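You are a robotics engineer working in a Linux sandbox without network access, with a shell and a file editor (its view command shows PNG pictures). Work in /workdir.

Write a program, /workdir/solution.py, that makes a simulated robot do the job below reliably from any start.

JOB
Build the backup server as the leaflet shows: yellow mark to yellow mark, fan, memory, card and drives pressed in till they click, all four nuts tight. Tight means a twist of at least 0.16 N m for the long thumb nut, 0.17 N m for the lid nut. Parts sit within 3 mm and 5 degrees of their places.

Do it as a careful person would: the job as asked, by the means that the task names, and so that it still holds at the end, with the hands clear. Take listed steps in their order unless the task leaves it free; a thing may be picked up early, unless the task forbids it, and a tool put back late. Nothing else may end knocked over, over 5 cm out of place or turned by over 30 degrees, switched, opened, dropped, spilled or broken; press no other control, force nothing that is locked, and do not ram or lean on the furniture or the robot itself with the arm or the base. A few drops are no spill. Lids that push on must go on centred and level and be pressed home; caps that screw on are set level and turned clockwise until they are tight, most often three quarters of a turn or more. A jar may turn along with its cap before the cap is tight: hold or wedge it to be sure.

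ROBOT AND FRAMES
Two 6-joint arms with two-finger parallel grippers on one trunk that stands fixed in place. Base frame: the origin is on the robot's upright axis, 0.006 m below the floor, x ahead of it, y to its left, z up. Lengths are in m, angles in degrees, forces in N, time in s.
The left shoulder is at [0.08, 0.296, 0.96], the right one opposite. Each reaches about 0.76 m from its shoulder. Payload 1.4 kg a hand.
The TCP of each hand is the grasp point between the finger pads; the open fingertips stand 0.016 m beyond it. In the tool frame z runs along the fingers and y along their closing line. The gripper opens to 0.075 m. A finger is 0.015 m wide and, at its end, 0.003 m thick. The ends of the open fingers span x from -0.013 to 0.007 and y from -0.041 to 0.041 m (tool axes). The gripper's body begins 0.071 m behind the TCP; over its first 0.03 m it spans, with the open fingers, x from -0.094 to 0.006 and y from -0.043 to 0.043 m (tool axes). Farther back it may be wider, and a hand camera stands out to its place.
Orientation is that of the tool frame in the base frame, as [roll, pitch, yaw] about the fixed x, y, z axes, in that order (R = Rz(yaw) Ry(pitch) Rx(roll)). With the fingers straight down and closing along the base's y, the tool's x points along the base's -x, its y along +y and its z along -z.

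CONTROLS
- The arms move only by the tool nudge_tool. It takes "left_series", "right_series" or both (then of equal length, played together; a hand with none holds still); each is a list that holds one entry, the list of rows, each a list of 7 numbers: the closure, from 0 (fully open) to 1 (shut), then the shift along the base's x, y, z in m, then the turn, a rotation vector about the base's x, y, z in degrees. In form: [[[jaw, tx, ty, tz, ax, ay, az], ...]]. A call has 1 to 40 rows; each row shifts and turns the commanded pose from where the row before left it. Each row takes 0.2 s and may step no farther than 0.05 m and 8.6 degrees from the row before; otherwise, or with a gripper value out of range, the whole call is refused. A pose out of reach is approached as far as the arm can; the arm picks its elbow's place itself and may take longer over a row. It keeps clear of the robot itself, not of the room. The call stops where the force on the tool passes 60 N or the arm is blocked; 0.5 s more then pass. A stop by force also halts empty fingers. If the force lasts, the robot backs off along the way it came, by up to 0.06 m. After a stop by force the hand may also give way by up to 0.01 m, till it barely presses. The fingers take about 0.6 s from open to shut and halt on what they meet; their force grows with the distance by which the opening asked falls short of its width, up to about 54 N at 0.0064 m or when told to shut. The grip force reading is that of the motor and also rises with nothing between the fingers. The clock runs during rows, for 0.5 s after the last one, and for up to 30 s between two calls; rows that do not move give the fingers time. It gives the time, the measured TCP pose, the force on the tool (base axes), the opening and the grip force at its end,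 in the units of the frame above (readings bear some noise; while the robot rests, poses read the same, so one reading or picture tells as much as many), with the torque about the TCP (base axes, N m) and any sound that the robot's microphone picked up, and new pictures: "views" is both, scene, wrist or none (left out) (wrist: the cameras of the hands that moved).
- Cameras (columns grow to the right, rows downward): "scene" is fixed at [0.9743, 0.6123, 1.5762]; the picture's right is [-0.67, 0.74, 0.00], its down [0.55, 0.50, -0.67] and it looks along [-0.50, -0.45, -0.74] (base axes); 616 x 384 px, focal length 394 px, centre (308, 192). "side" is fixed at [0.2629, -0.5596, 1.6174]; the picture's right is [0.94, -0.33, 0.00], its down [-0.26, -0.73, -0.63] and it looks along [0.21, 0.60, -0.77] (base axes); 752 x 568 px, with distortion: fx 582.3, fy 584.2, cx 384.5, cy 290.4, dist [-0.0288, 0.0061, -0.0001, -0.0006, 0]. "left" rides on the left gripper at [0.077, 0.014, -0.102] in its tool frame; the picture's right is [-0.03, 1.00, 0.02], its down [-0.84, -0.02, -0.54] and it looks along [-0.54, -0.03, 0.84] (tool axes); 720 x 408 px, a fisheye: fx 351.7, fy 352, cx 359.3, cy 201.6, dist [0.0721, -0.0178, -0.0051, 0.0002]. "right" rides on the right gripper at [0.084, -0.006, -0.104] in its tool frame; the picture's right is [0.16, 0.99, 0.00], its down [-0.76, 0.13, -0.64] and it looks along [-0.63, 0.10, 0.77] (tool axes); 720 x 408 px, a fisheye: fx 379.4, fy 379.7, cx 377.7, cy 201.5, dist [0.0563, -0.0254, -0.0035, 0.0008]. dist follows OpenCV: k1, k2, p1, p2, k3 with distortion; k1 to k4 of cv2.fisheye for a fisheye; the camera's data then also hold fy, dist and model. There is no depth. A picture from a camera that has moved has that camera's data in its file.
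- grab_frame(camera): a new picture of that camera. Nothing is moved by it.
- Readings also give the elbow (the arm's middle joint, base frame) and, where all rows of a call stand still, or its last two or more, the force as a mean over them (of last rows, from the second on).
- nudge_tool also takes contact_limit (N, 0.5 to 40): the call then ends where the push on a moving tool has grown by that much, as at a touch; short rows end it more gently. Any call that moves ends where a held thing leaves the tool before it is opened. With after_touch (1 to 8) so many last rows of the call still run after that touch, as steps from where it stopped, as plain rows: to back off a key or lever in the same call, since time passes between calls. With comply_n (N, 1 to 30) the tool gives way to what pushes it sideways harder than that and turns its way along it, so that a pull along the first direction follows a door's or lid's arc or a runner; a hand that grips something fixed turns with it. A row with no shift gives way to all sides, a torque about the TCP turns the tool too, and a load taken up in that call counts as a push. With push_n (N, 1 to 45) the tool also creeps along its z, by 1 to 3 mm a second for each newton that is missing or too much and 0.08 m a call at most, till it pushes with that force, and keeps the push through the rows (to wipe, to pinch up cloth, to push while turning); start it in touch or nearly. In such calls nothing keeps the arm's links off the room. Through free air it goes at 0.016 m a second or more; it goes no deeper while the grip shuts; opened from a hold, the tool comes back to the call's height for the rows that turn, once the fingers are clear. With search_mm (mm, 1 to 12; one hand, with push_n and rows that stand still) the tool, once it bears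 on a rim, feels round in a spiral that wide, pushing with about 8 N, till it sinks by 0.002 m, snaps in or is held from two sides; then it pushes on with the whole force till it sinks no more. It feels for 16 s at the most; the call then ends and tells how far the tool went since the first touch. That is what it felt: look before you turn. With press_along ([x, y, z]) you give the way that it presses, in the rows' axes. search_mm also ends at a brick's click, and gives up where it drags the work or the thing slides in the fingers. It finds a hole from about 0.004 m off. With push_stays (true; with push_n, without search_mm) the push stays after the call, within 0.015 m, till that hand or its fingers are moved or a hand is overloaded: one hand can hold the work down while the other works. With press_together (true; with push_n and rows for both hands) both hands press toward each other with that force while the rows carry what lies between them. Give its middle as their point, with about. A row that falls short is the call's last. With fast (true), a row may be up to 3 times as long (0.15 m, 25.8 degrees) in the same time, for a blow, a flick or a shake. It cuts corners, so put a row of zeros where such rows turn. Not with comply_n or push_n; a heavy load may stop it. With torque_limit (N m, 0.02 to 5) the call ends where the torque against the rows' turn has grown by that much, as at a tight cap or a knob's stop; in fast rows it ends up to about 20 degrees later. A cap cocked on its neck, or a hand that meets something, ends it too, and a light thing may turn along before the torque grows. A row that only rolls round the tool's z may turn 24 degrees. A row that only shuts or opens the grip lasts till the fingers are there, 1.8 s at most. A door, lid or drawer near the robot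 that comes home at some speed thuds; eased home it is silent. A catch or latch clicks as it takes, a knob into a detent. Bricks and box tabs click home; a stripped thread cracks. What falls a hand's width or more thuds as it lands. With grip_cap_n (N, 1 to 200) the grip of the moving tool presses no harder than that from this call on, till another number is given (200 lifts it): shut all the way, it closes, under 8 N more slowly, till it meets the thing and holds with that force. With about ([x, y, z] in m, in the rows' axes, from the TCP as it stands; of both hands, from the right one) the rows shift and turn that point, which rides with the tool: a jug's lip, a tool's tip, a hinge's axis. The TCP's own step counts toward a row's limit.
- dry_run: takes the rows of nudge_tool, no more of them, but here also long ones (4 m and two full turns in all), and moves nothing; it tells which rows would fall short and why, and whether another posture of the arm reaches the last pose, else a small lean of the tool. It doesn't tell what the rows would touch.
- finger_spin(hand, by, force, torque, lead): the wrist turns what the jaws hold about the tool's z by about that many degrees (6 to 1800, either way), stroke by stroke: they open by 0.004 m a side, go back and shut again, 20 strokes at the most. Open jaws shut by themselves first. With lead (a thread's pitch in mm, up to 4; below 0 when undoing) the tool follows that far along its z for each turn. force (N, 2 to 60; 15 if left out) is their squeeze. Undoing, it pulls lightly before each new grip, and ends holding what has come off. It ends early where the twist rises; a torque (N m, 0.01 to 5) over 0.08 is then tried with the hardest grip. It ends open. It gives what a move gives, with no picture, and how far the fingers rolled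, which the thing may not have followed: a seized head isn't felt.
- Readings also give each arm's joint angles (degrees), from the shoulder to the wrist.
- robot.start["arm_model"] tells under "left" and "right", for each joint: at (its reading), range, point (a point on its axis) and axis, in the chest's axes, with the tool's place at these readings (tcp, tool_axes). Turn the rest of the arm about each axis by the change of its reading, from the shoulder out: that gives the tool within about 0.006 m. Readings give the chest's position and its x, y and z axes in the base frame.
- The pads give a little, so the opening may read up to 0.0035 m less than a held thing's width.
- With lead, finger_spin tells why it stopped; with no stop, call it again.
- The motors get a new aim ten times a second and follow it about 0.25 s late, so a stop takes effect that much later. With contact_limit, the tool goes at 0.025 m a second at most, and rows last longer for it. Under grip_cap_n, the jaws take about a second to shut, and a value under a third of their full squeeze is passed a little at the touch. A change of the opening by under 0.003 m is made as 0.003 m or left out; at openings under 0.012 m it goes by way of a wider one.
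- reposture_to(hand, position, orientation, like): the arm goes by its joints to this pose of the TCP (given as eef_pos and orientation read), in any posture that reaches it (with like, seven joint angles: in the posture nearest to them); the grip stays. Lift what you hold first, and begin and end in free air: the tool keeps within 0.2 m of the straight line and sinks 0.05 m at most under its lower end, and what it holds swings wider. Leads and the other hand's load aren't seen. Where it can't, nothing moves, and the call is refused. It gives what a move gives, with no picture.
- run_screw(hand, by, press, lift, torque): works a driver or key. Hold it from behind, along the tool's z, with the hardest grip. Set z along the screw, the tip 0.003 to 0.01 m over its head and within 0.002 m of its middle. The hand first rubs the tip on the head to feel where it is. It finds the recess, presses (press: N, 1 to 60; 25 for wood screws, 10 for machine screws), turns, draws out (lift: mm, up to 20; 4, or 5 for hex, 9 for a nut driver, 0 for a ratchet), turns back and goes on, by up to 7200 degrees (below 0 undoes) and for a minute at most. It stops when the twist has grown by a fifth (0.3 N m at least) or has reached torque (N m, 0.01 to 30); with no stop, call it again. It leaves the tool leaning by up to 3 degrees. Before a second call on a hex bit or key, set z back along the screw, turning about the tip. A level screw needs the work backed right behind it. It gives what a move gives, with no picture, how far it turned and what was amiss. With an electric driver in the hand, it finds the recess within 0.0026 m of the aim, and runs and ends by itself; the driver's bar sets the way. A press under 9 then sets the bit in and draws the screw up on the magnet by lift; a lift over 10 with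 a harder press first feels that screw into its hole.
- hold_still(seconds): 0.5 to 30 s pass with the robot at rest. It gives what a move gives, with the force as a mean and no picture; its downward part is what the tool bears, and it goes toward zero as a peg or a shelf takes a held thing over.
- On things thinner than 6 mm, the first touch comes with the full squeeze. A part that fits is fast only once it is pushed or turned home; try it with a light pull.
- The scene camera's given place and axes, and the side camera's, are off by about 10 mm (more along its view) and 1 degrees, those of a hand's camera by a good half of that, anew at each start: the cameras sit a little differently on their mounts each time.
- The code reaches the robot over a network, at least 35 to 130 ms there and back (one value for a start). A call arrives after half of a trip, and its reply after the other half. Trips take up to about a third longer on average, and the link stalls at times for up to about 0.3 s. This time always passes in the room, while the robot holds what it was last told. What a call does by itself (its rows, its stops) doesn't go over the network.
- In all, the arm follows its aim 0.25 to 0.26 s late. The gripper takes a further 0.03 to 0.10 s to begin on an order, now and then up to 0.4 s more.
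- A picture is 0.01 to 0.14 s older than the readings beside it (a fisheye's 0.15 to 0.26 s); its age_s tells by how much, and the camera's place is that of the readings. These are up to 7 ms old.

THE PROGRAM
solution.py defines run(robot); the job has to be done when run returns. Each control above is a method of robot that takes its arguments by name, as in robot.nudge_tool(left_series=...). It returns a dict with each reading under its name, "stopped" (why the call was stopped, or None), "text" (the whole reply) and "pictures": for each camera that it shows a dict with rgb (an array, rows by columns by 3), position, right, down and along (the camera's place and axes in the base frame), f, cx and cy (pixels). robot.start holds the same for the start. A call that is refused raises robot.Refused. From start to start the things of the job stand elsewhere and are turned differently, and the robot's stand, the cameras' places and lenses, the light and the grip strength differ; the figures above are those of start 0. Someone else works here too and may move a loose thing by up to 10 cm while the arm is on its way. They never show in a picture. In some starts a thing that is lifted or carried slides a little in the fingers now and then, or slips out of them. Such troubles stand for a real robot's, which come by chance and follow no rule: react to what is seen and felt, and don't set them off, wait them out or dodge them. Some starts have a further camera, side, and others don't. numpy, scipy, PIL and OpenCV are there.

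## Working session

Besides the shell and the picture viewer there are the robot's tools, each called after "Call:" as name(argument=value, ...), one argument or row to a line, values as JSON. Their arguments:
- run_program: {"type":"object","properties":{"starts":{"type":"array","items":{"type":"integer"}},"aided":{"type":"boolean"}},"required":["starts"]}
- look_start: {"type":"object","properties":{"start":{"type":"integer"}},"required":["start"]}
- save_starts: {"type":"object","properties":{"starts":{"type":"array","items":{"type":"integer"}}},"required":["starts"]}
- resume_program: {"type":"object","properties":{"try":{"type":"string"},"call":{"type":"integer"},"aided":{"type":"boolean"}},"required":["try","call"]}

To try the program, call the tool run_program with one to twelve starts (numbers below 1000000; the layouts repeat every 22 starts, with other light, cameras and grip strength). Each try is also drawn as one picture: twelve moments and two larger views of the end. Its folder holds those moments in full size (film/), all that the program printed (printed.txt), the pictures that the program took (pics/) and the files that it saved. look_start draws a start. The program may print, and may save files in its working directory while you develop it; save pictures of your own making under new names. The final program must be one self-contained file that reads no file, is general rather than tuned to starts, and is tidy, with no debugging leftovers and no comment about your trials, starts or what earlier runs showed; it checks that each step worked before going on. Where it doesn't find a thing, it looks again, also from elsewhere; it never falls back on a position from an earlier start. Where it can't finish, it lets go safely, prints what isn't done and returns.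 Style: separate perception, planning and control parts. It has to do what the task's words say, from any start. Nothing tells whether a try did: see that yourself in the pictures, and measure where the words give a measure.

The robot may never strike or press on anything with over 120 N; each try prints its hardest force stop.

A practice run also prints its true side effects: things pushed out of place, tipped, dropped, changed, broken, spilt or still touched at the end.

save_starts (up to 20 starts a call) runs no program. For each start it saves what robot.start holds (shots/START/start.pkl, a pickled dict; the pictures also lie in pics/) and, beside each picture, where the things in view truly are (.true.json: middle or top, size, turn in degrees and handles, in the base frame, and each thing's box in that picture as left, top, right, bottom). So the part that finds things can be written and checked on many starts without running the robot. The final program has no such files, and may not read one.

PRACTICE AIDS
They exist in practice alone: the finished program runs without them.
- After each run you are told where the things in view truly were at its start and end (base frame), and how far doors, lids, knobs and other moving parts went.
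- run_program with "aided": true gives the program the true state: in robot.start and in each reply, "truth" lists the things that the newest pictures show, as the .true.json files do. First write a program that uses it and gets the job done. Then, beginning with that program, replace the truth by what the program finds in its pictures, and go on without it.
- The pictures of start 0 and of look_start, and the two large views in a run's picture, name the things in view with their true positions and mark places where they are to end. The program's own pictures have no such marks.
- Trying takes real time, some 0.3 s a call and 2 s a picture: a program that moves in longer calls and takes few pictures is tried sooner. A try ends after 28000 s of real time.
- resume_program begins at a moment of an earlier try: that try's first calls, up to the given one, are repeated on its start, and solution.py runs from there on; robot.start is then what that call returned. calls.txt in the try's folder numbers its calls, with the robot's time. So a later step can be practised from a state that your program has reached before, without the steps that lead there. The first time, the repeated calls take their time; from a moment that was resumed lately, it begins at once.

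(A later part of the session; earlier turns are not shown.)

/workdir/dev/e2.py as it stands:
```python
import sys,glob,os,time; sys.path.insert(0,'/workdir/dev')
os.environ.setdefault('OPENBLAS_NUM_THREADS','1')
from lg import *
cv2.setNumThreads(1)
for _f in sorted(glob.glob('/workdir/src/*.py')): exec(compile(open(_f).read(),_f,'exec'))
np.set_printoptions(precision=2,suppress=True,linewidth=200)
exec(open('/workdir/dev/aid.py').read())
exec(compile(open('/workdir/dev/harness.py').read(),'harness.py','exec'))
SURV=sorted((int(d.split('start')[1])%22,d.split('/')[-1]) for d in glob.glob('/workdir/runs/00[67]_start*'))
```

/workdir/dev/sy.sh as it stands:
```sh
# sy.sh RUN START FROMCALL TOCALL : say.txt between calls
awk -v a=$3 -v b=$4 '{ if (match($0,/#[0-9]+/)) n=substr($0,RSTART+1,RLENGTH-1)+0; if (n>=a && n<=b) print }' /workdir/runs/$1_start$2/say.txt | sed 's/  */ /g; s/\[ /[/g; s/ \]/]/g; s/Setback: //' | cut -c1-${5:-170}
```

View /workdir/v/a.png

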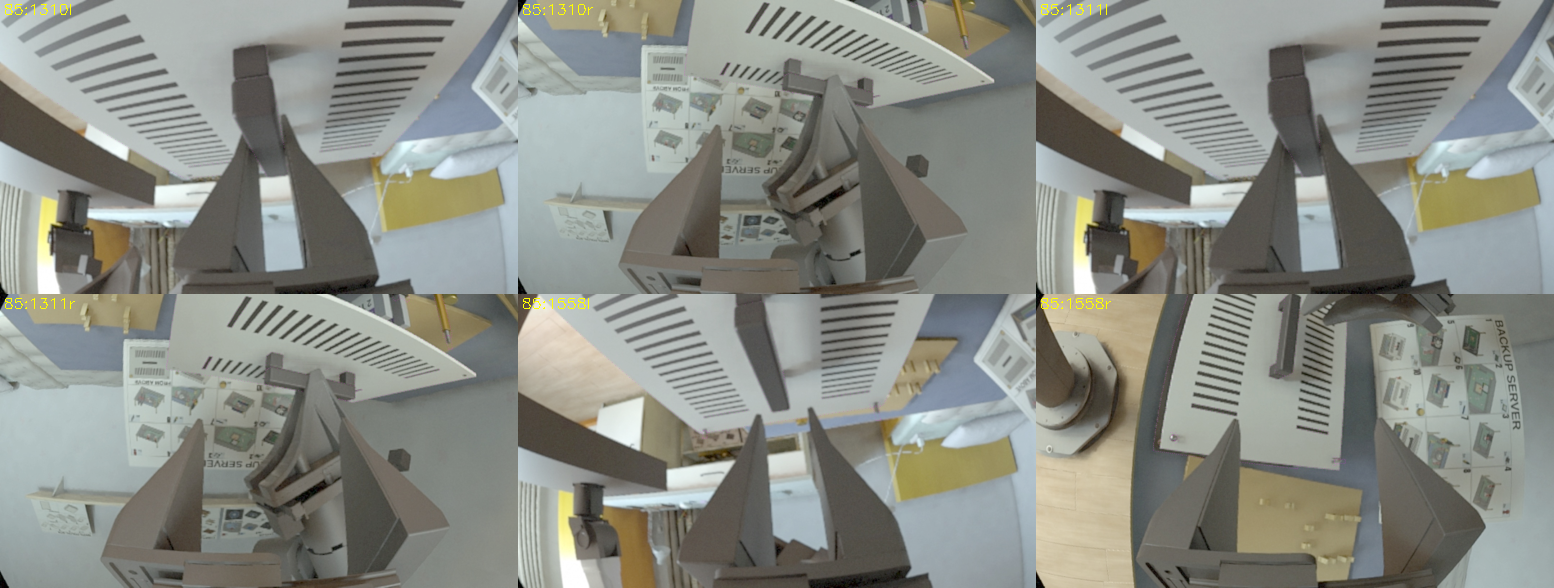

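```bash
cd /workdir/dev; cat > sq.sh <<'EOF'
# sq.sh RUN START from to : looks just before/after strokes, presses and events
sh sy.sh $1 $2 $3 $4 220 | grep -v -e ' look ' -e checkpoint -e '^ miss' -e '^ width' | awk '/^ was/{ if(after){print; after=0} else held=$0; next} {if(held!=""&&$0~/strokes/)print held; held=""; print; after=($0~/strokes|pressed/)}' | sed 's/ was \[[^]]* \([^ ]*\)\] est/ z\1 est/'
EOF
sh sq.sh 017 81 658 808; echo; sh sq.sh 017 85 664 904 | cut -c1-150
```

```text
* => fan est 1.0 -0.4 0.3 true [1.1 0.9 0.8 90. 0.] click True
 step return_board 
 step bring_frame 
 step bring_board 
* STEP 5 memory module
* pick #658 modul r(lean 10 off 2 wedge 0) slant 12
 in hand [1.1 0.1 -2.2 0.1 0.1 -0.1]
 vantage True el 36 d 0.33 apart 90 cpu 0.2
 z11.4 est [-0.2 -0.8 11.5 0.1 -0.1 0.] true [-0. 0.1 13.3 0. 0.]
 strokes 7 z 7.9 7.1 7.4 7.4 6.8 6.4 6.6
 z6.6 est [0. -0.1 7.3 0.1 -0.1 0.] true [-0. 0.1 9.1 0. 0.]
 z10.3 est [-0.4 -0.4 10.7 -0.2 -0.1 0.] true [-0. 0.1 12.3 0. 0.]
 strokes 9 z 7.2 7.3 7.1 7.3 7.2 7.2 6.9 6.4 6.6
 z6.6 est [0. 0.8 7.2 0.2 0.1 -0.] true [-0. 0.1 9.1 0. 1.]
 z11.2 est [-0.7 -0.1 11.7 -0. 0. 0.] true [-1.2 -0.8 13.3 0. 1.]
 strokes 8 z 8.1 7.6 7.3 7.3 7.0 6.7 6.5 6.5
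 z6.5 est [-0. 0.5 7.2 -0.1 0.2 -0.1] true [1. -0. 9.1 0. 0.]
 z12.1 est [-0.2 -0.2 12.5 -0.2 -0.1 -0.1] true [-0.1 -1. 14.4 0. 0.]
 strokes 7 z 7.8 7.5 7.4 7.2 7.0 6.7 6.6
 z6.6 est [0.1 1.1 7.3 0.1 0.3 -0.1] true [1.1 1. 9.1 0. 1.]
!! the memory module does not go into its seat.
 vantage True el 35 d 0.33 apart 89 cpu 0.1
 z9.1 est [-0.7 0.3 9. 0.2 -0.2 0.2] true [-0. 0.1 10.2 0. 0.]
 strokes 10 z 7.8 7.2 7.2 7.6 7.1 7.3 7.1 6.7 6.6 6.5
 z6.5 est [0.1 -0. 7.4 0.4 0.1 -0.] true [0.9 -1.1 9.1 0. 1.]
 z11.7 est [-0.5 0.4 11.3 0.2 0.1 0.] true [-0. 0.1 13.3 0. 0.]
 strokes 4 z 7.1 6.9 6.6 6.6
 z6.6 est [-0.1 -0.5 6.9 -0.2 -0.1 0.3] true [-0.1 -1. 8.1 0. 0.]
 press -12.0 [-0.4 -0.5 -2.4 -0.2 0.3 0.1] [-3.3 -2.7 10.4]
 press -22.0 [-1. -1.1 -5.3 -0.3 0.5 0.1] [1.1 0.4 20.1]
 #802 nudge_tool None | heard: snap
 press -32.0 [-4.3 -3.3 -16. -0.9 1.5 -0.] [1.8 0.4 28.2]
 pressed #803 True 
 z-0.1 est [0.2 -0.2 0.7 -0.2 -0.5 0.2] true [-0.1 -1. 1.8 0. 0.]
* => modul est 0.3 0.2 0.3 true [-0.1 -1. 1.8 0. 0.] click True
* STEP 6 memory module
* pick #808 modul r(lean 10 off 2 wedge 0) slant 12

* slid #664 board [0.55 -0.35 -99.99] [0.51 -0.36 -99.99] off [21. 5. 2.]
* STEP 5 memory module
* pick #664 modul r(lean 0 off 0 wedge 0) slant 0
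 in hand [-0.2 -0.3 -1.4 1. -0.6 0.3]
 vantage True el 22 d 0.33 apart 94 cpu 0.2
 z13.1 est [0.6 -0.7 13.6 -0.1 0.1 -0.] true [-0.3 -1.2 13.4 0. 1.]
 strokes 4 z 7.6 7.4 7.0 7.0
 z7. est [0.3 -0.7 8.4 -0.4 -0.2 -0.] true [-0.3 -1.2 8.6 0. 1.]
 z10.4 est [-0.2 0.6 11. 0.3 0.1 0.1] true [-0.4 0.7 11.5 0. 1.]
 strokes 6 z 7.6 7.8 7.5 7.1 6.5 6.8
 z6.8 est [0.3 -0.4 7.8 -0. 0.1 0.2] true [-0.3 -0.2 8.6 0. 1.]
 z12. est [-0.7 0.1 12.7 0.1 0. -0.1] true [-1.3 -0.3 13.4 0. 1.]
 strokes 7 z 7.8 7.8 7.8 7.5 6.6 6.4 6.0
 z6. est [0.2 -0.4 7.6 0.3 0.1 -0.] true [-0.3 -0.2 8.6 0. 1.]
 z11.1 est [0.8 0.4 11.3 0. -0. 0.2] true [0.6 0.8 11.5 0. 1.]
 strokes 4 z 6.8 6.8 6.5 6.4
 z6.4 est [0.3 -1.8 7.9 0. 0.2 -0.1] true [-0.3 -2.1 8.6 0. 1.]
!! the memory module does not go into its seat.
 vantage True el 35 d 0.33 apart 81 cpu 0.2
 z11.5 est [0.6 -0.4 12.1 -0.3 -0.2 -0.] true [0.6 -0.2 12.5 0. 1.]
 strokes 10 z 9.2 8.3 7.8 7.9 7.7 7.8 7.5 6.8 6.6 6.4
 z6.4 est [0.3 0.1 8.5 0.2 0.2 0.2] true [0.6 -0.2 8.6 1. 1.]
 z11. est [0.1 -0.9 11.9 -0.3 0.1 0.1] true [-0.3 -1.2 12.5 0. 1.]
 strokes 6 z 8.4 8.5 7.9 7.2 6.6 6.8
 z6.8 est [0.2 -0.7 8.2 -0.2 0.1 0.3] true [-0.3 -1.2 8.6 1. 1.]
 z10.5 est [-0.2 0.9 11. 0.1 0.3 0.] true [-0.4 0.7 11.5 0. 1.]
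 strokes 6 z 8.1 8.0 7.7 7.3 7.2 7.0
 z7. est [-0. -1.3 8.2 -0.3 0. 0.3] true [-0.3 -1.2 8.6 0. 1.]
 z11.1 est [0.2 1.1 11.7 0.2 0.1 -0.1] true [0.6 0.8 11.5 0. 1.]
 strokes 5 z 8.9 6.2 4.8 4.7 4.6
 z4.6 est [-0.4 2.2 6.3 0.5 -0.1 0.1] true [-0.4 1.7 6.7 0. 2.]
 strokes 1 z 8.0
 z8. est [0.3 -1. 9.3 -0.2 0. -0.] true [-0.3 -1.2 9.6 0. 1.]
 strokes 1 z 7.9
 z7.9 est [0.3 1.4 9.5 0.2 -0.1 0.1] true [-0.4 0.7 9.6 0. 1.]
 strokes 1 z 8.5
 z8.5 est [0.2 0.9 9.6 0.2 -0.1 0.4] true [-0.4 0.7 9.6 1. 1.]
 strokes 1 z 8.7
 z8.7 est [0. -1.2 9.6 -0.1 -0.5 -0.1] true [-0.3 -1.2 9.6 0. 1.]
 press -12.0 [-0.4 -0.2 -4.4 0.3 0.1 -0.1] [-5.5 -4. 9.6]
 press -22.0 [-2. 1.6 -6.9 0.4 0.2 0.2] [0.9 0.2 17.4]
 press -32.0 [-3.6 0.9 -10.1 0.1 0.9 0.2] [-0.5 -1. 25.9]
 #898 nudge_tool None | heard: snap
 press -42.0 [-6.5 -0.7 -20.1 -0.2 2. 0.2] [2.6 2.3 31.4]
 pressed #899 True 
 z-2.1 est [-0.3 -0.3 0.4 -0.2 -0.3 0.1] true [-0.3 -0.2 1. 0. 1.]
* => modul est 0.7 0.4 2.2 true [-0.3 -0.2 1. 0. 1.] click True
* STEP 6 memory module
* pick #904 modul r(lean 0 off 0 wedge 0) slant 1
```

```bash
cd /workdir; wc -l src/*.py; ls dev; cat dev/x6.py; cat dev/ed.py
```

```text
   235 src/a_geometry.py
   164 src/b_models.py
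   213 src/c_view.py
   257 src/d_belief.py
   191 src/e_scene.py
   182 src/f_charts.py
   162 src/g_survey.py
   199 src/h_paths.py
   144 src/i_grasps.py
   206 src/j_itinerary.py
   179 src/k_frame.py
   143 src/l_rig.py
   193 src/m_hands.py
   186 src/o_fitting.py
    73 src/p_nuts.py
   261 src/z_job.py
  2988 total
__pycache__
ac.py
ac2.py
aid.py
ba.py
ba2.py
ba_frame.py
ba_parts.py
bench.py
boot.py
bp.py
bv.py
cl.py
col.py
col2.py
d.py
e2.py
ed.py
env.py
fast.txt
finger.pkl
fit_finger.py
fit_finger2.py
fit_frame.py
fit_lid.py
fit_parts.py
fit_parts2.py
fr.py
frame.pkl
harness.py
it.py
kin.py
l.py
lg.py
logs.py
mkbench.py
mksurv.py
mon.sh
moved.py
mp.py
mv.py
om.py
parts.pkl
pl.py
rp.py
sag.pkl
sc
sec.sh
sect.py
sh.py
sq.sh
sy.sh
t1.py
t2.py
t3.py
t4.py
t5.py
t6.py
t7.py
t8.py
tmp.py
top.py
tr.py
tw.py
x1.py
x2.py
x3.py
x4.py
x5.py
x6.py
xbase.py
zoom.py
import e2
exec(compile(open('/workdir/dev/logs.py').read(),'logs.py','exec'),e2.__dict__)
from e2 import *
def run(robot):
    try: e2.run(LogRobot(robot))
    except Exception: say(traceback.format_exc()); print(traceback.format_exc()[-300:])
def build(s):
    D.job=s; s.find(s.scene.things,2)
    for stage in STAGES:
        s.persist(s.bring_frame,stage,tries=3)
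        if stage in (SLOTS,BAYS): s.persist(s.bring_board,stage,tries=2)
        for n,seat in enumerate(stage+SLOTS*(stage is BAYS)):
            k=SEATS.index(seat)
            if D.t>2600 or (k in(2,3,4) and SEATS[1] not in s.done) or (k>10 and SEATS[10] not in s.done) or (n>=len(stage) and seat not in s.done): continue
            if not s.persist(s.install,seat,tries=4):
                with suppress(Setback): s.empty_hands()
                for a in s.scene.arms:
                    if a.load:
                        with suppress(Setback): s.hands.park(a)
                        a.load.parent=None; a.load=None; s.rig.open(a)
        s.persist(s.return_board,tries=2)
Job.build=build
import glob
def _f(p): return glob.glob('/workdir/src/%s_*.py'%p)[0] if len(p)<3 else p
def sub(p,*prs):
    p=_f(p); s=open(p).read()
    for a,b in zip(prs[::2],prs[1::2]):
        assert a in s,(p,a); s=s.replace(a,b)
    open(p,'w').write(s)
def cut(p,a,b,new):
    p=_f(p); s=open(p).read(); i=s.index(a); j=s.index(b,i+1) if b else len(s); open(p,'w').write(s[:i]+new+s[j:])
```

```bash
cd /workdir; cat src/a_geometry.py src/b_models.py
```

```text
"""Builds the backup server with two arms, guided by the hand cameras."""

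import itertools
import re
from collections import namedtuple
from contextlib import contextmanager, suppress
from functools import cached_property, lru_cache, partial, reduce

import cv2
import numpy as np
from scipy.ndimage import grey_erosion, map_coordinates
from scipy.spatial import ConvexHull
from scipy.spatial.transform import Rotation

# =============================================================================
# Geometry: poses are 4 x 4 matrices, lengths are in m, angles in degrees
# =============================================================================

MM = 0.001
X, Y, Z = np.eye(3)


def shift(x=0.0, y=0.0, z=0.0):
    pose = np.eye(4)
    pose[:3, 3] = x, y, z
    return pose


def turn(axis, degrees):
    """The turn about a unit axis by an angle, or by each of many."""
    x, y, z = axis
    skew = np.array([(0, -z, y, 0), (z, 0, -x, 0), (-y, x, 0, 0), (0, 0, 0, 0)])
    angles = np.radians(np.asarray(degrees, float)[..., None, None])
    return np.eye(4) + np.sin(angles) * skew + (1 - np.cos(angles)) * (skew @ skew)


inverse = np.linalg.inv


def carry(pose, points):
    """The points, given in the axes of a pose (or of each of many), in the outer ones."""
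    origin = pose[:3, 3] if pose.ndim == 2 else pose[..., None, :3, 3]
    return np.asarray(points) @ pose[..., :3, :3].swapaxes(-1, -2) + origin


def stepped(pose, step):
    """The pose shifted and turned about its own origin by a 6-vector (m, rad; outer axes)."""
    result = pose.copy()
    result[:3, :3] = cv2.Rodrigues(np.array(step[3:6], float))[0] @ pose[:3, :3]
    result[:3, 3] += step[:3]
    return result


def step_between(start, end):
    """The 6-vector that `stepped` needs to get from one pose to the other."""
    m = end[:3, :3] @ start[:3, :3].T
    spin = 0.5 * np.array([m[2, 1] - m[1, 2], m[0, 2] - m[2, 0], m[1, 0] - m[0, 1]])
    if np.trace(m) < 2.99999:
        spin = cv2.Rodrigues(m)[0][:, 0]
    return np.concatenate([end[:3, 3] - start[:3, 3], spin])


def steps_through(poses):
    return np.array([step_between(a, b) for a, b in zip(poses, poses[1:])])


def between(start, end, count):
    """So many poses in even steps from one pose (left out) to the other."""
    step = step_between(start, end)
    return np.array([stepped(start, step * (k + 1) / count) for k in range(count)])


def turned_about(pose, point, axis, degrees):
    return shift(*point) @ turn(axis, degrees) @ shift(*-np.asarray(point)) @ pose


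def norm(vectors):
    return np.sqrt(np.square(vectors).sum(-1))


def unit(vectors):
    return vectors / (norm(vectors)[..., None] + 1e-12)


def heading(vector):
    return np.degrees(np.arctan2(vector[1], vector[0]))


def angle_between(a, b):
    return np.degrees(np.arccos(np.clip(unit(a) @ unit(b), -1, 1)))


def wrapped(degrees):
    return (degrees + 180.0) % 360.0 - 180.0


def lever(offsets):
    """Matrices (3 x 6) that give the shift of points at these offsets from the origin of a step."""
    x, y, z = np.moveaxis(offsets, -1, 0)
    result = np.zeros(x.shape + (3, 6))
    result[..., :3] = np.eye(3)
    for row, column, value in (0, 4, z), (0, 5, -y), (1, 3, -z), (1, 5, x), (2, 3, y), (2, 4, -x):
        result[..., row, column] = value
    return result


def step_axes(pose):
    """The matrix that turns a step from the pose's axes into the outer ones."""
    return np.kron(np.eye(2), pose[:3, :3])


def doubt(millimetres, degrees):
    """The covariance of a step with these deviations, each given once or per axis."""
    return np.diag(np.square(np.r_[np.ones(3) * millimetres * MM, np.radians(np.ones(3) * degrees)]))


def pairs(*choices):
    return itertools.product(*choices)


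def cheapest(options):
    """The option that begins with the least cost."""
    return min(options, key=lambda option: option[0])


def thinned(points, cell):
    return points[np.unique(np.floor(points / cell), axis=0, return_index=True)[1]]


SIDES = (1, -1)


class Solid:
    """A convex body of one colour, given by its corners in mm. A plain one shows no edges."""

    def __init__(self, corners, colour, plain=False, rounding=0.0):
        self.corners = np.array(corners, float) * MM
        self.colour = colour
        self.rounding = rounding * MM
        hull = ConvexHull(self.corners)
        self.planes = hull.equations[np.unique(hull.equations.round(7), axis=0, return_index=True)[1]]
        self.edges = []
        for face, others in enumerate([] if plain else hull.neighbors):
            for opposite, other in enumerate(others):
                normals = hull.equations[[face, other], :3]
                if face < other and normals[0] @ normals[1] < 0.99999:
                    self.edges.append((self.corners[np.delete(hull.simplices[face], opposite)], normals))


def box(xs, ys, zs, colour, plain=False):
    """A box between the given bounds; a single number stands for that far to both sides."""
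    bounds = [(-b, b) if np.isscalar(b) else b for b in (xs, ys, zs)]
    return Solid(list(pairs(*bounds)), colour, plain)


def prism(outline, zs, colour, plain=False, rounding=0.0):
    return Solid([(x, y, z) for z in zs for x, y in outline], colour, plain, rounding)


def cylinder(x, y, radius, zs, colour, plain=False):
    angles = np.linspace(0, 2 * np.pi, 24 if radius > 5 else 12, endpoint=False)
    return prism(list(zip(x + radius * np.cos(angles), y + radius * np.sin(angles))), zs, colour, plain, radius)


class Model:
    """A rigid set of solids, with points strung along its edges."""

    def __init__(self, solids, spacing=2.0):
        self.corners = np.vstack([s.corners for s in solids])
        self.corners = self.corners[ConvexHull(self.corners).vertices]
        self.low = np.array([s.corners.min(0) for s in solids], np.float32)
        self.high = np.array([s.corners.max(0) for s in solids], np.float32)
        self.rounding = np.array([s.rounding for s in solids], np.float32)
        self.bulky = np.flatnonzero((self.high - self.low).min(1) > 0.5 * MM)
        self.middle = (self.low.min(0) + self.high.max(0)) / 2
        self.radius = norm(self.corners - self.middle).max()
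        self.colours = np.array([s.colour for s in solids])
        most = max(len(s.planes) for s in solids)
        self.planes = np.array([np.resize(s.planes, (most, 4)) for s in solids], np.float32)
        rows = []
        for index, solid in enumerate(solids):
            for number, ((a, b), normals) in enumerate(solid.edges):
                count = int(norm(b - a) / (spacing * MM) + 0.8)
                line = 100 * index + (round(normals[:, 2].sum()) if solid.rounding else number)
                rows += [(a + (b - a) * (k + 0.5) / count, unit(b - a), normals, index, line) for k in range(count)]
        order = np.random.default_rng(0).permutation(len(rows))
        self.points, self.tangents, self.normals, self.owners, self.lines = (np.array(c)[order] for c in zip(*rows))

    def cast(self, origin, rays):
        """How far each ray runs to the first solid it meets (inf: none), and which that is."""
        depth, which = np.full(len(rays), np.inf), np.zeros(len(rays), int)
        origin, rays = origin.astype(np.float32), rays.astype(np.float32)
        slowness = 1 / (rays + np.float32(1e-12))
        enter, leave = np.float32(0), np.float32(np.inf)
        for axis in range(3):
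            a = slowness[:, axis, None] * (self.low[:, axis] - origin[axis])
            b = slowness[:, axis, None] * (self.high[:, axis] - origin[axis])
            enter, leave = np.maximum(enter, np.minimum(a, b)), np.minimum(leave, np.maximum(a, b))
        ray, solid = np.nonzero(enter <= leave)
        closing = np.einsum('npk,nk->np', self.planes[solid, :, :3], rays[ray]) + np.float32(1e-12)
        reach = -(self.planes[:, :, :3] @ origin + self.planes[:, :, 3])[solid] / closing
        enter = np.where(closing < 0, reach, 0).max(1)
        hits = np.flatnonzero((enter > 0) & (enter <= np.where(closing > 0, reach, np.inf).min(1)))
        hits = hits[np.argsort(-enter[hits])]
        depth[ray[hits]], which[ray[hits]] = enter[hits], solid[hits]
        return depth, which

    def distance(self, points, within):
        """How far points lie outside the solids' rounded boxes (below 0: inside), where that is near."""
        order = np.argsort(points[:, 2])
        points = np.asfortranarray(points[order], np.float32)
        result = np.full(len(points), within, np.float32)
        near = ((self.low < points.max(0) + within) & (self.high > points.min(0) - within)).all(1)
        for index in self.bulky[near[self.bulky]]:
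            low, high, rounding = self.low[index], self.high[index], self.rounding[index]
            lower = slice(np.searchsorted(points[:, 2], high[2] + np.float32(within)))
            x, y, z = np.maximum(low - points[lower], points[lower] - high).T
            x, y = x + rounding, y + rounding
            flat = np.where((x > 0) & (y > 0), np.hypot(x, y), np.maximum(x, y)) - rounding
            apart = np.where((flat > 0) & (z > 0), np.hypot(flat, z), np.maximum(flat, z))
            result[lower] = np.minimum(result[lower], apart)
        result[order] = result.copy()
        return result

    @cached_property
    def skin(self):
        """Points spread over the surface, the outermost corners among them."""
        cell = min(12 * MM, self.radius / 4)
        points = [self.points]
        for index in self.bulky[self.rounding[self.bulky] == 0]:
            spans = zip(self.low[index], self.high[index])
            points.append(list(pairs(*(np.linspace(a, b, int((b - a) / cell) + 2) for a, b in spans))))
        points = np.vstack(points)
        points = points[self.distance(points, cell) > -0.5 * MM]
        return np.vstack([self.corners[::1 + len(self.corners) // 32], thinned(points, cell)])


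# =============================================================================
# The things of the job: their shapes in mm at the nominal size, and their seats
# =============================================================================

BLACK, GREEN, YELLOW, GOLD, BRASS, STEEL, WHITE, RED, BLUE, PURPLE, GREY, FINGER, WOOD, TABLE, ROOM = range(15)
PALETTE = np.array([
    (30, 30, 32), (15, 75, 40), (170, 150, 25), (130, 105, 35), (100, 75, 20),
    (130, 130, 135), (165, 165, 160), (115, 15, 10), (15, 35, 90), (70, 45, 130),
    (95, 100, 110), (70, 70, 72), (110, 80, 45), (60, 80, 100), (80, 80, 80)], np.float32)

# A place where two fingers can hold a thing: its middle and the width there (mm), the closing line,
# how far the fingertips may reach past the middle (mm, best first), and how much worse than others it is.
Pinch = namedtuple('Pinch', 'middle width line bites cost', defaults=[0.0])
FACES = np.array([np.eye(4), turn(Y, 90), turn(Y, -90), turn(X, 90), turn(X, -90), turn(X, 180)])


class Kind:
    """A sort of thing: its shape, the turns about z that leave it the same, and where it can be held."""

    def __init__(self, name, solids, twins=(0,), pinches=(), spacing=2.0):
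        self.name = name
        self.model = Model(solids, spacing)
        self.twins = np.array([turn(Z, angle) for angle in twins])
        self.round = len(twins) > 4
        self.pinches = [Pinch(*pinch) for pinch in pinches]

    def apart(self, a, b):
        """The angle between two poses of such a thing, taking its twins as the same."""
        if self.round:
            return angle_between(a[:3, 2], b[:3, 2])
        cosines = (np.einsum('ij,nij->n', a[:3, :3], (b @ self.twins)[:, :3, :3]) - 1) / 2
        return np.degrees(np.arccos(np.clip(cosines.max(), -1, 1)))

    @cached_property
    def ways_to_lie(self):
        """The turns with which it can rest on a level top, every 15 degrees."""
        ways = []
        for face, yaw in pairs(FACES, range(0, 360, 15)):
            *base, height = np.ptp(carry(face, self.model.corners), axis=0)
            way = turn(Z, yaw) @ face
            if (face[2, 2] > 0.9 or height < 4 * min(base)) and all(self.apart(way, known) > 1 for known in ways):
                ways.append(way)
        return ways


def corner_mark(x, y, legs, z):
    return prism([(x, y), (x + legs, y), (x, y + legs)], (z, z + 0.1), YELLOW)


def frame_solids():
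    solids = [box(130, 98, (2, 7), BLACK), box((-114, 54), 75, (7, 11.4), BLACK), box((-114, 54), 75, (11.4, 12), GREEN),
              corner_mark(-56, -36, 14.2, 12), box((-42.35, 2.35), 22.35, (12, 18), BLACK),
              box((-36, -4), 16, (18, 18.1), GOLD), box((-107.1, -98.9), 20.3, (12, 19.1), BLACK)]
    for a in SIDES:
        solids += [box((-42.35, 2.35), (a * 19.3, a * 22.35), (18, 19.5), BLACK),
                   box((-20 + a * 19.3, -20 + a * 22.35), 19.3, (18, 19.5), BLACK),
                   cylinder(-20 + a * 44, 0, 4, (12, 22), STEEL), cylinder(-20 + a * 44, 0, 2.5, (22, 37.2), STEEL),
                   box((-86.8, 46.8), (a * 55.9, a * 64.1), (12, 19.1), BLACK),
                   box((-107, -99), (a * 20.3, a * 27.3), (12, 22.1), BLACK if a > 0 else YELLOW)]
    for a, b in pairs(SIDES, SIDES):
        solids += [cylinder(-20 + a * 56, b * 34, 3.9, (12, 19.9), STEEL),
                   box((-20 + a * 66.8, -20 + a * 73.7), (b * 56, b * 64), (12, 22.1), BLACK if a > 0 else YELLOW),
                   cylinder(a * 120, b * 88, 4.9, (7, 96), BRASS),
                   cylinder(a * 120, b * 88, 2.45, (96, 109.6 if a == b else 103), STEEL)]
    for x, a in pairs((72, 102), SIDES):
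        solids.append(box((x - 8, x + 8), (a * 50.5, a * 54), (7, 42), BLACK))
        solids += [box((x + b * 5.1, x + b * 8), (a * 42.2, a * 50.5), (7, 42), BLACK) for b in SIDES]
    return solids


def sink_solids():
    solids = [box(28, 28, (1, 21), STEEL)]
    for a in SIDES:
        solids += [box((a * 28, a * 53.6), 10.9, (1, 4.2), STEEL), cylinder(a * 44, 0, 3, (4.2, 4.3), BLACK),
                   box((a * 25.5, a * 28), 28, (21, 25), STEEL)]
        solids += [box((a * 15.3, a * 25.5), (b * 25.5, b * 28), (21, 25), STEEL) for b in SIDES]
    return solids


def fan_solids():
    solids = [box(24.9, 24.9, (0, 9), BLACK), cylinder(0, 0, 10.2, (14.7, 14.8), WHITE),
              cylinder(0, 0, 10.2, (9, 14.7), WHITE, plain=True)]
    for a in SIDES:
        solids += [box(24.9, (a * 23.3, a * 24.9), (9, 14.7), BLACK), box((a * 23.3, a * 24.9), 23.3, (9, 14.7), BLACK)]
    return solids


def lid_solids():
    solids = [box(130, 98, (0.9, 4), WHITE), box(45.3, 6.5, (17.8, 30), BLACK)]
    for a in SIDES:
        solids.append(box((a * 34.5, a * 45.3), 5.6, (4, 17.8), BLACK))
        solids += [box((x - 1.75, x + 1.75), (a * 33.2, a * 76.8), (4, 4.1), BLACK, plain=abs(x) < 90) for x in range(-90, 91, 10)]
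    return solids


def parts_board_solids():
    solids = [box(120, 150, (0, 8), WOOD), box((-95, -73), (-117, -95), (8, 16), WOOD, plain=True)]
    racks = (-40, 45, 1.2, 6), (0, 45, 1.2, 6), (40, 12, 1.3, 8), (82, 35, 5.4, 20), (124, 35, 5.4, 20)
    for (y, span, gap, height), a, b in pairs(racks, SIDES, SIDES):
        x = -35 + a * span
        solids.append(box((x - 4, x + 4), (y + b * gap, y + b * (gap + 4.3)), (8, 8 + height), WOOD, plain=True))
    return solids


ANY_TURN = range(0, 360, 20)
FRAME = Kind('server frame', frame_solids(), spacing=2.5,
             pinches=[((a * 120, b * 88, 72), 10, turn(Z, yaw)[:3, 0], [10])
                      for a, b, yaw in pairs(SIDES, SIDES, range(0, 180, 30))])
PARTS_BOARD = Kind('parts board', parts_board_solids(), (0, 180), [((-84, -106, 13), 22, line, [4.5]) for line in (X, Y)], 4)
LID_BOARD = Kind('lid board', [box(110, 160, (0, 8.3), WOOD)], (0, 180), spacing=4)
PROCESSOR = Kind('processor', [box(18.75, 18.75, (0.8, 2.6), GREEN), box(15, 15, (2.6, 4.3), GREEN),
                               box(15, 15, (4.3, 4.4), WHITE), corner_mark(-15, -15, 12.2, 4.4)],
                 pinches=[((0, 0, 2), 37.5, line, [3]) for line in (X, Y)], spacing=1.5)
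SINK = Kind('heat sink', sink_solids(), (0, 180), [((0, 0, 14), 56, Y, [9, 5]), ((0, 0, 16), 56, X, [7], 1),
                                                   *(((a * 42, 0, 2), 22, Y, [1], 4) for a in SIDES)])
THUMB_NUT = Kind('long thumb nut', [cylinder(0, 0, 7.9, (0, 1.9), RED), cylinder(0, 0, 5.3, (1.9, 29), RED),
                                    cylinder(0, 0, 8.9, (29, 41.7), RED)],
                 ANY_TURN, [((0, 0, 35), 18, Y, [7]), ((0, 0, 13), 10.5, Y, [6], 0.5)], spacing=1.2)
FAN = Kind('processor fan', fan_solids(), (0, 90, 180, 270),
           [((x, 0, 9), 50, Y, [5, 2], abs(x) / 8) for x in (0, -16, 16)], spacing=1.5)
MEMORY = Kind('memory module', [box(66.5, 0.75, (0, 9), GOLD), box((-52, 66.3), 3.15, (9, 33), BLUE),
                                box((-66.3, -52), 3.15, (9, 33), YELLOW)],
              pinches=[*(((x, 0, 22), 6.5, Y, [9], abs(x) / 30) for x in (0, -24, 24, -54, 54)), ((0, 0, 16.5), 33, Z, [2], 3)])
CARD = Kind('network card', [box(0.8, 20, (0, 10.5), GOLD), box(0.8, (-24, 40.1), (10.5, 55.1), GREEN),
                             box(6, (-12, 22), (26.4, 53), BLACK), box(6.9, (-40.1, -24), (16.1, 55), YELLOW)],
            pinches=[((0, 2, 44), 12, X, [11]), ((0, -33, 36), 14, X, [6], 1.5), ((0, -33, 35.5), 39, Z, [4], 2)],
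            spacing=1.5)
DRIVE = Kind('backup drive', [box(4.75, 50.2, (0, 70), GREY), box(4.85, 35.2, (27.8, 53.3), WHITE),
                              box(4.85, 35.2, (53.3, 63.1), PURPLE)],
             (0, 180), [((0, y, 58), 9.5, X, [12, 4], abs(y) / 20) for y in (0, -36, 36)])
LID = Kind('server lid', lid_solids(), (0, 180), [((x, 0, 23), 13, Y, [11], abs(x) / 8) for x in (0, -36, 36)], spacing=4)
LID_NUT = Kind('lid nut', [cylinder(0, 0, 7.3, (0, 5), BRASS), cylinder(0, 0, 11, (5, 16.7), BRASS)],
               ANY_TURN, [((0, 0, 11), 22, Y, [6])], spacing=1.2)

# Where a part belongs in the frame (mm); how far above that it can first touch, and below which height it
# has surely entered; whether it clicks; and, where it goes into a slot, the way from its middle to its end.
Seat = namedtuple('Seat', 'kind place depth entered clicks slot', defaults=[False, (0, 0, 0)])
SEATS = [Seat(PROCESSOR, (-20, 0, 18), 2.5, 5),
         Seat(SINK, (-20, 0, 22.4), 14.5, 10),
         *(Seat(THUMB_NUT, (-20 + a * 44, 0, 26.5), 11, 8.3) for a in SIDES),
         Seat(FAN, (-20, 0, 43.4), 4, 2.8, True),
         *(Seat(MEMORY, (-20, a * 60, 13.4), 8.6, 7.3, True, (66.5, 0, 0)) for a in SIDES),
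         Seat(CARD, (-103, 0, 13.4), 8.6, 7.3, True, (0, 20, 0)),
         *(Seat(DRIVE, (x, 0, 12), 30, 24, True, (0, 50, 0)) for x in (72, 102)),
         Seat(LID, (0, 0, 96), 13, 3),
         *(Seat(LID_NUT, (a * 120, a * 88, 100), 9.6, 7.5) for a in SIDES)]
STAGES = COOLING, SLOTS, BAYS, CLOSING = SEATS[:5], SEATS[5:8], SEATS[8:10], SEATS[10:]


@lru_cache(maxsize=None)
def hand_model(side, opening):
    """The gripper in the tool's axes, at an opening in mm; the fingers alone show edges."""
    blade = [(5.9, -0.15, 16), (-4.7, -0.15, 16), (5.9, 2.75, 16), (-18.5, 0.35, 3.7),
             (-66.7, 2.8, -55.5), (7.7, 2.8, -55), (7.7, 14.1, -55)]
    rib = [(7.4, 1.7, -15.1), (7.4, 7.75, -15.1), (7.7, 23.5, -53.8), (7.8, 23.5, -61.7),
           (7.8, 3.6, -61.7), (-28.7, 3.6, -61.9), (-28.7, 23.5, -61.9)]
    solids = [Solid([(x, a * (y + opening / 2), z) for x, y, z in corners], FINGER)
              for corners, a in pairs((blade, rib), SIDES)]
    rack = (side * (opening / 2 - 35), side * (opening / 2 + 23))
    return Model(solids + [box((-14, 8), rack, (-80, -62), FINGER, plain=True),
                           box((-94, 7), 43, (-101, -70), FINGER, plain=True),
                           box((-79, -9), 35, (-270, -101), FINGER, plain=True)])
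```

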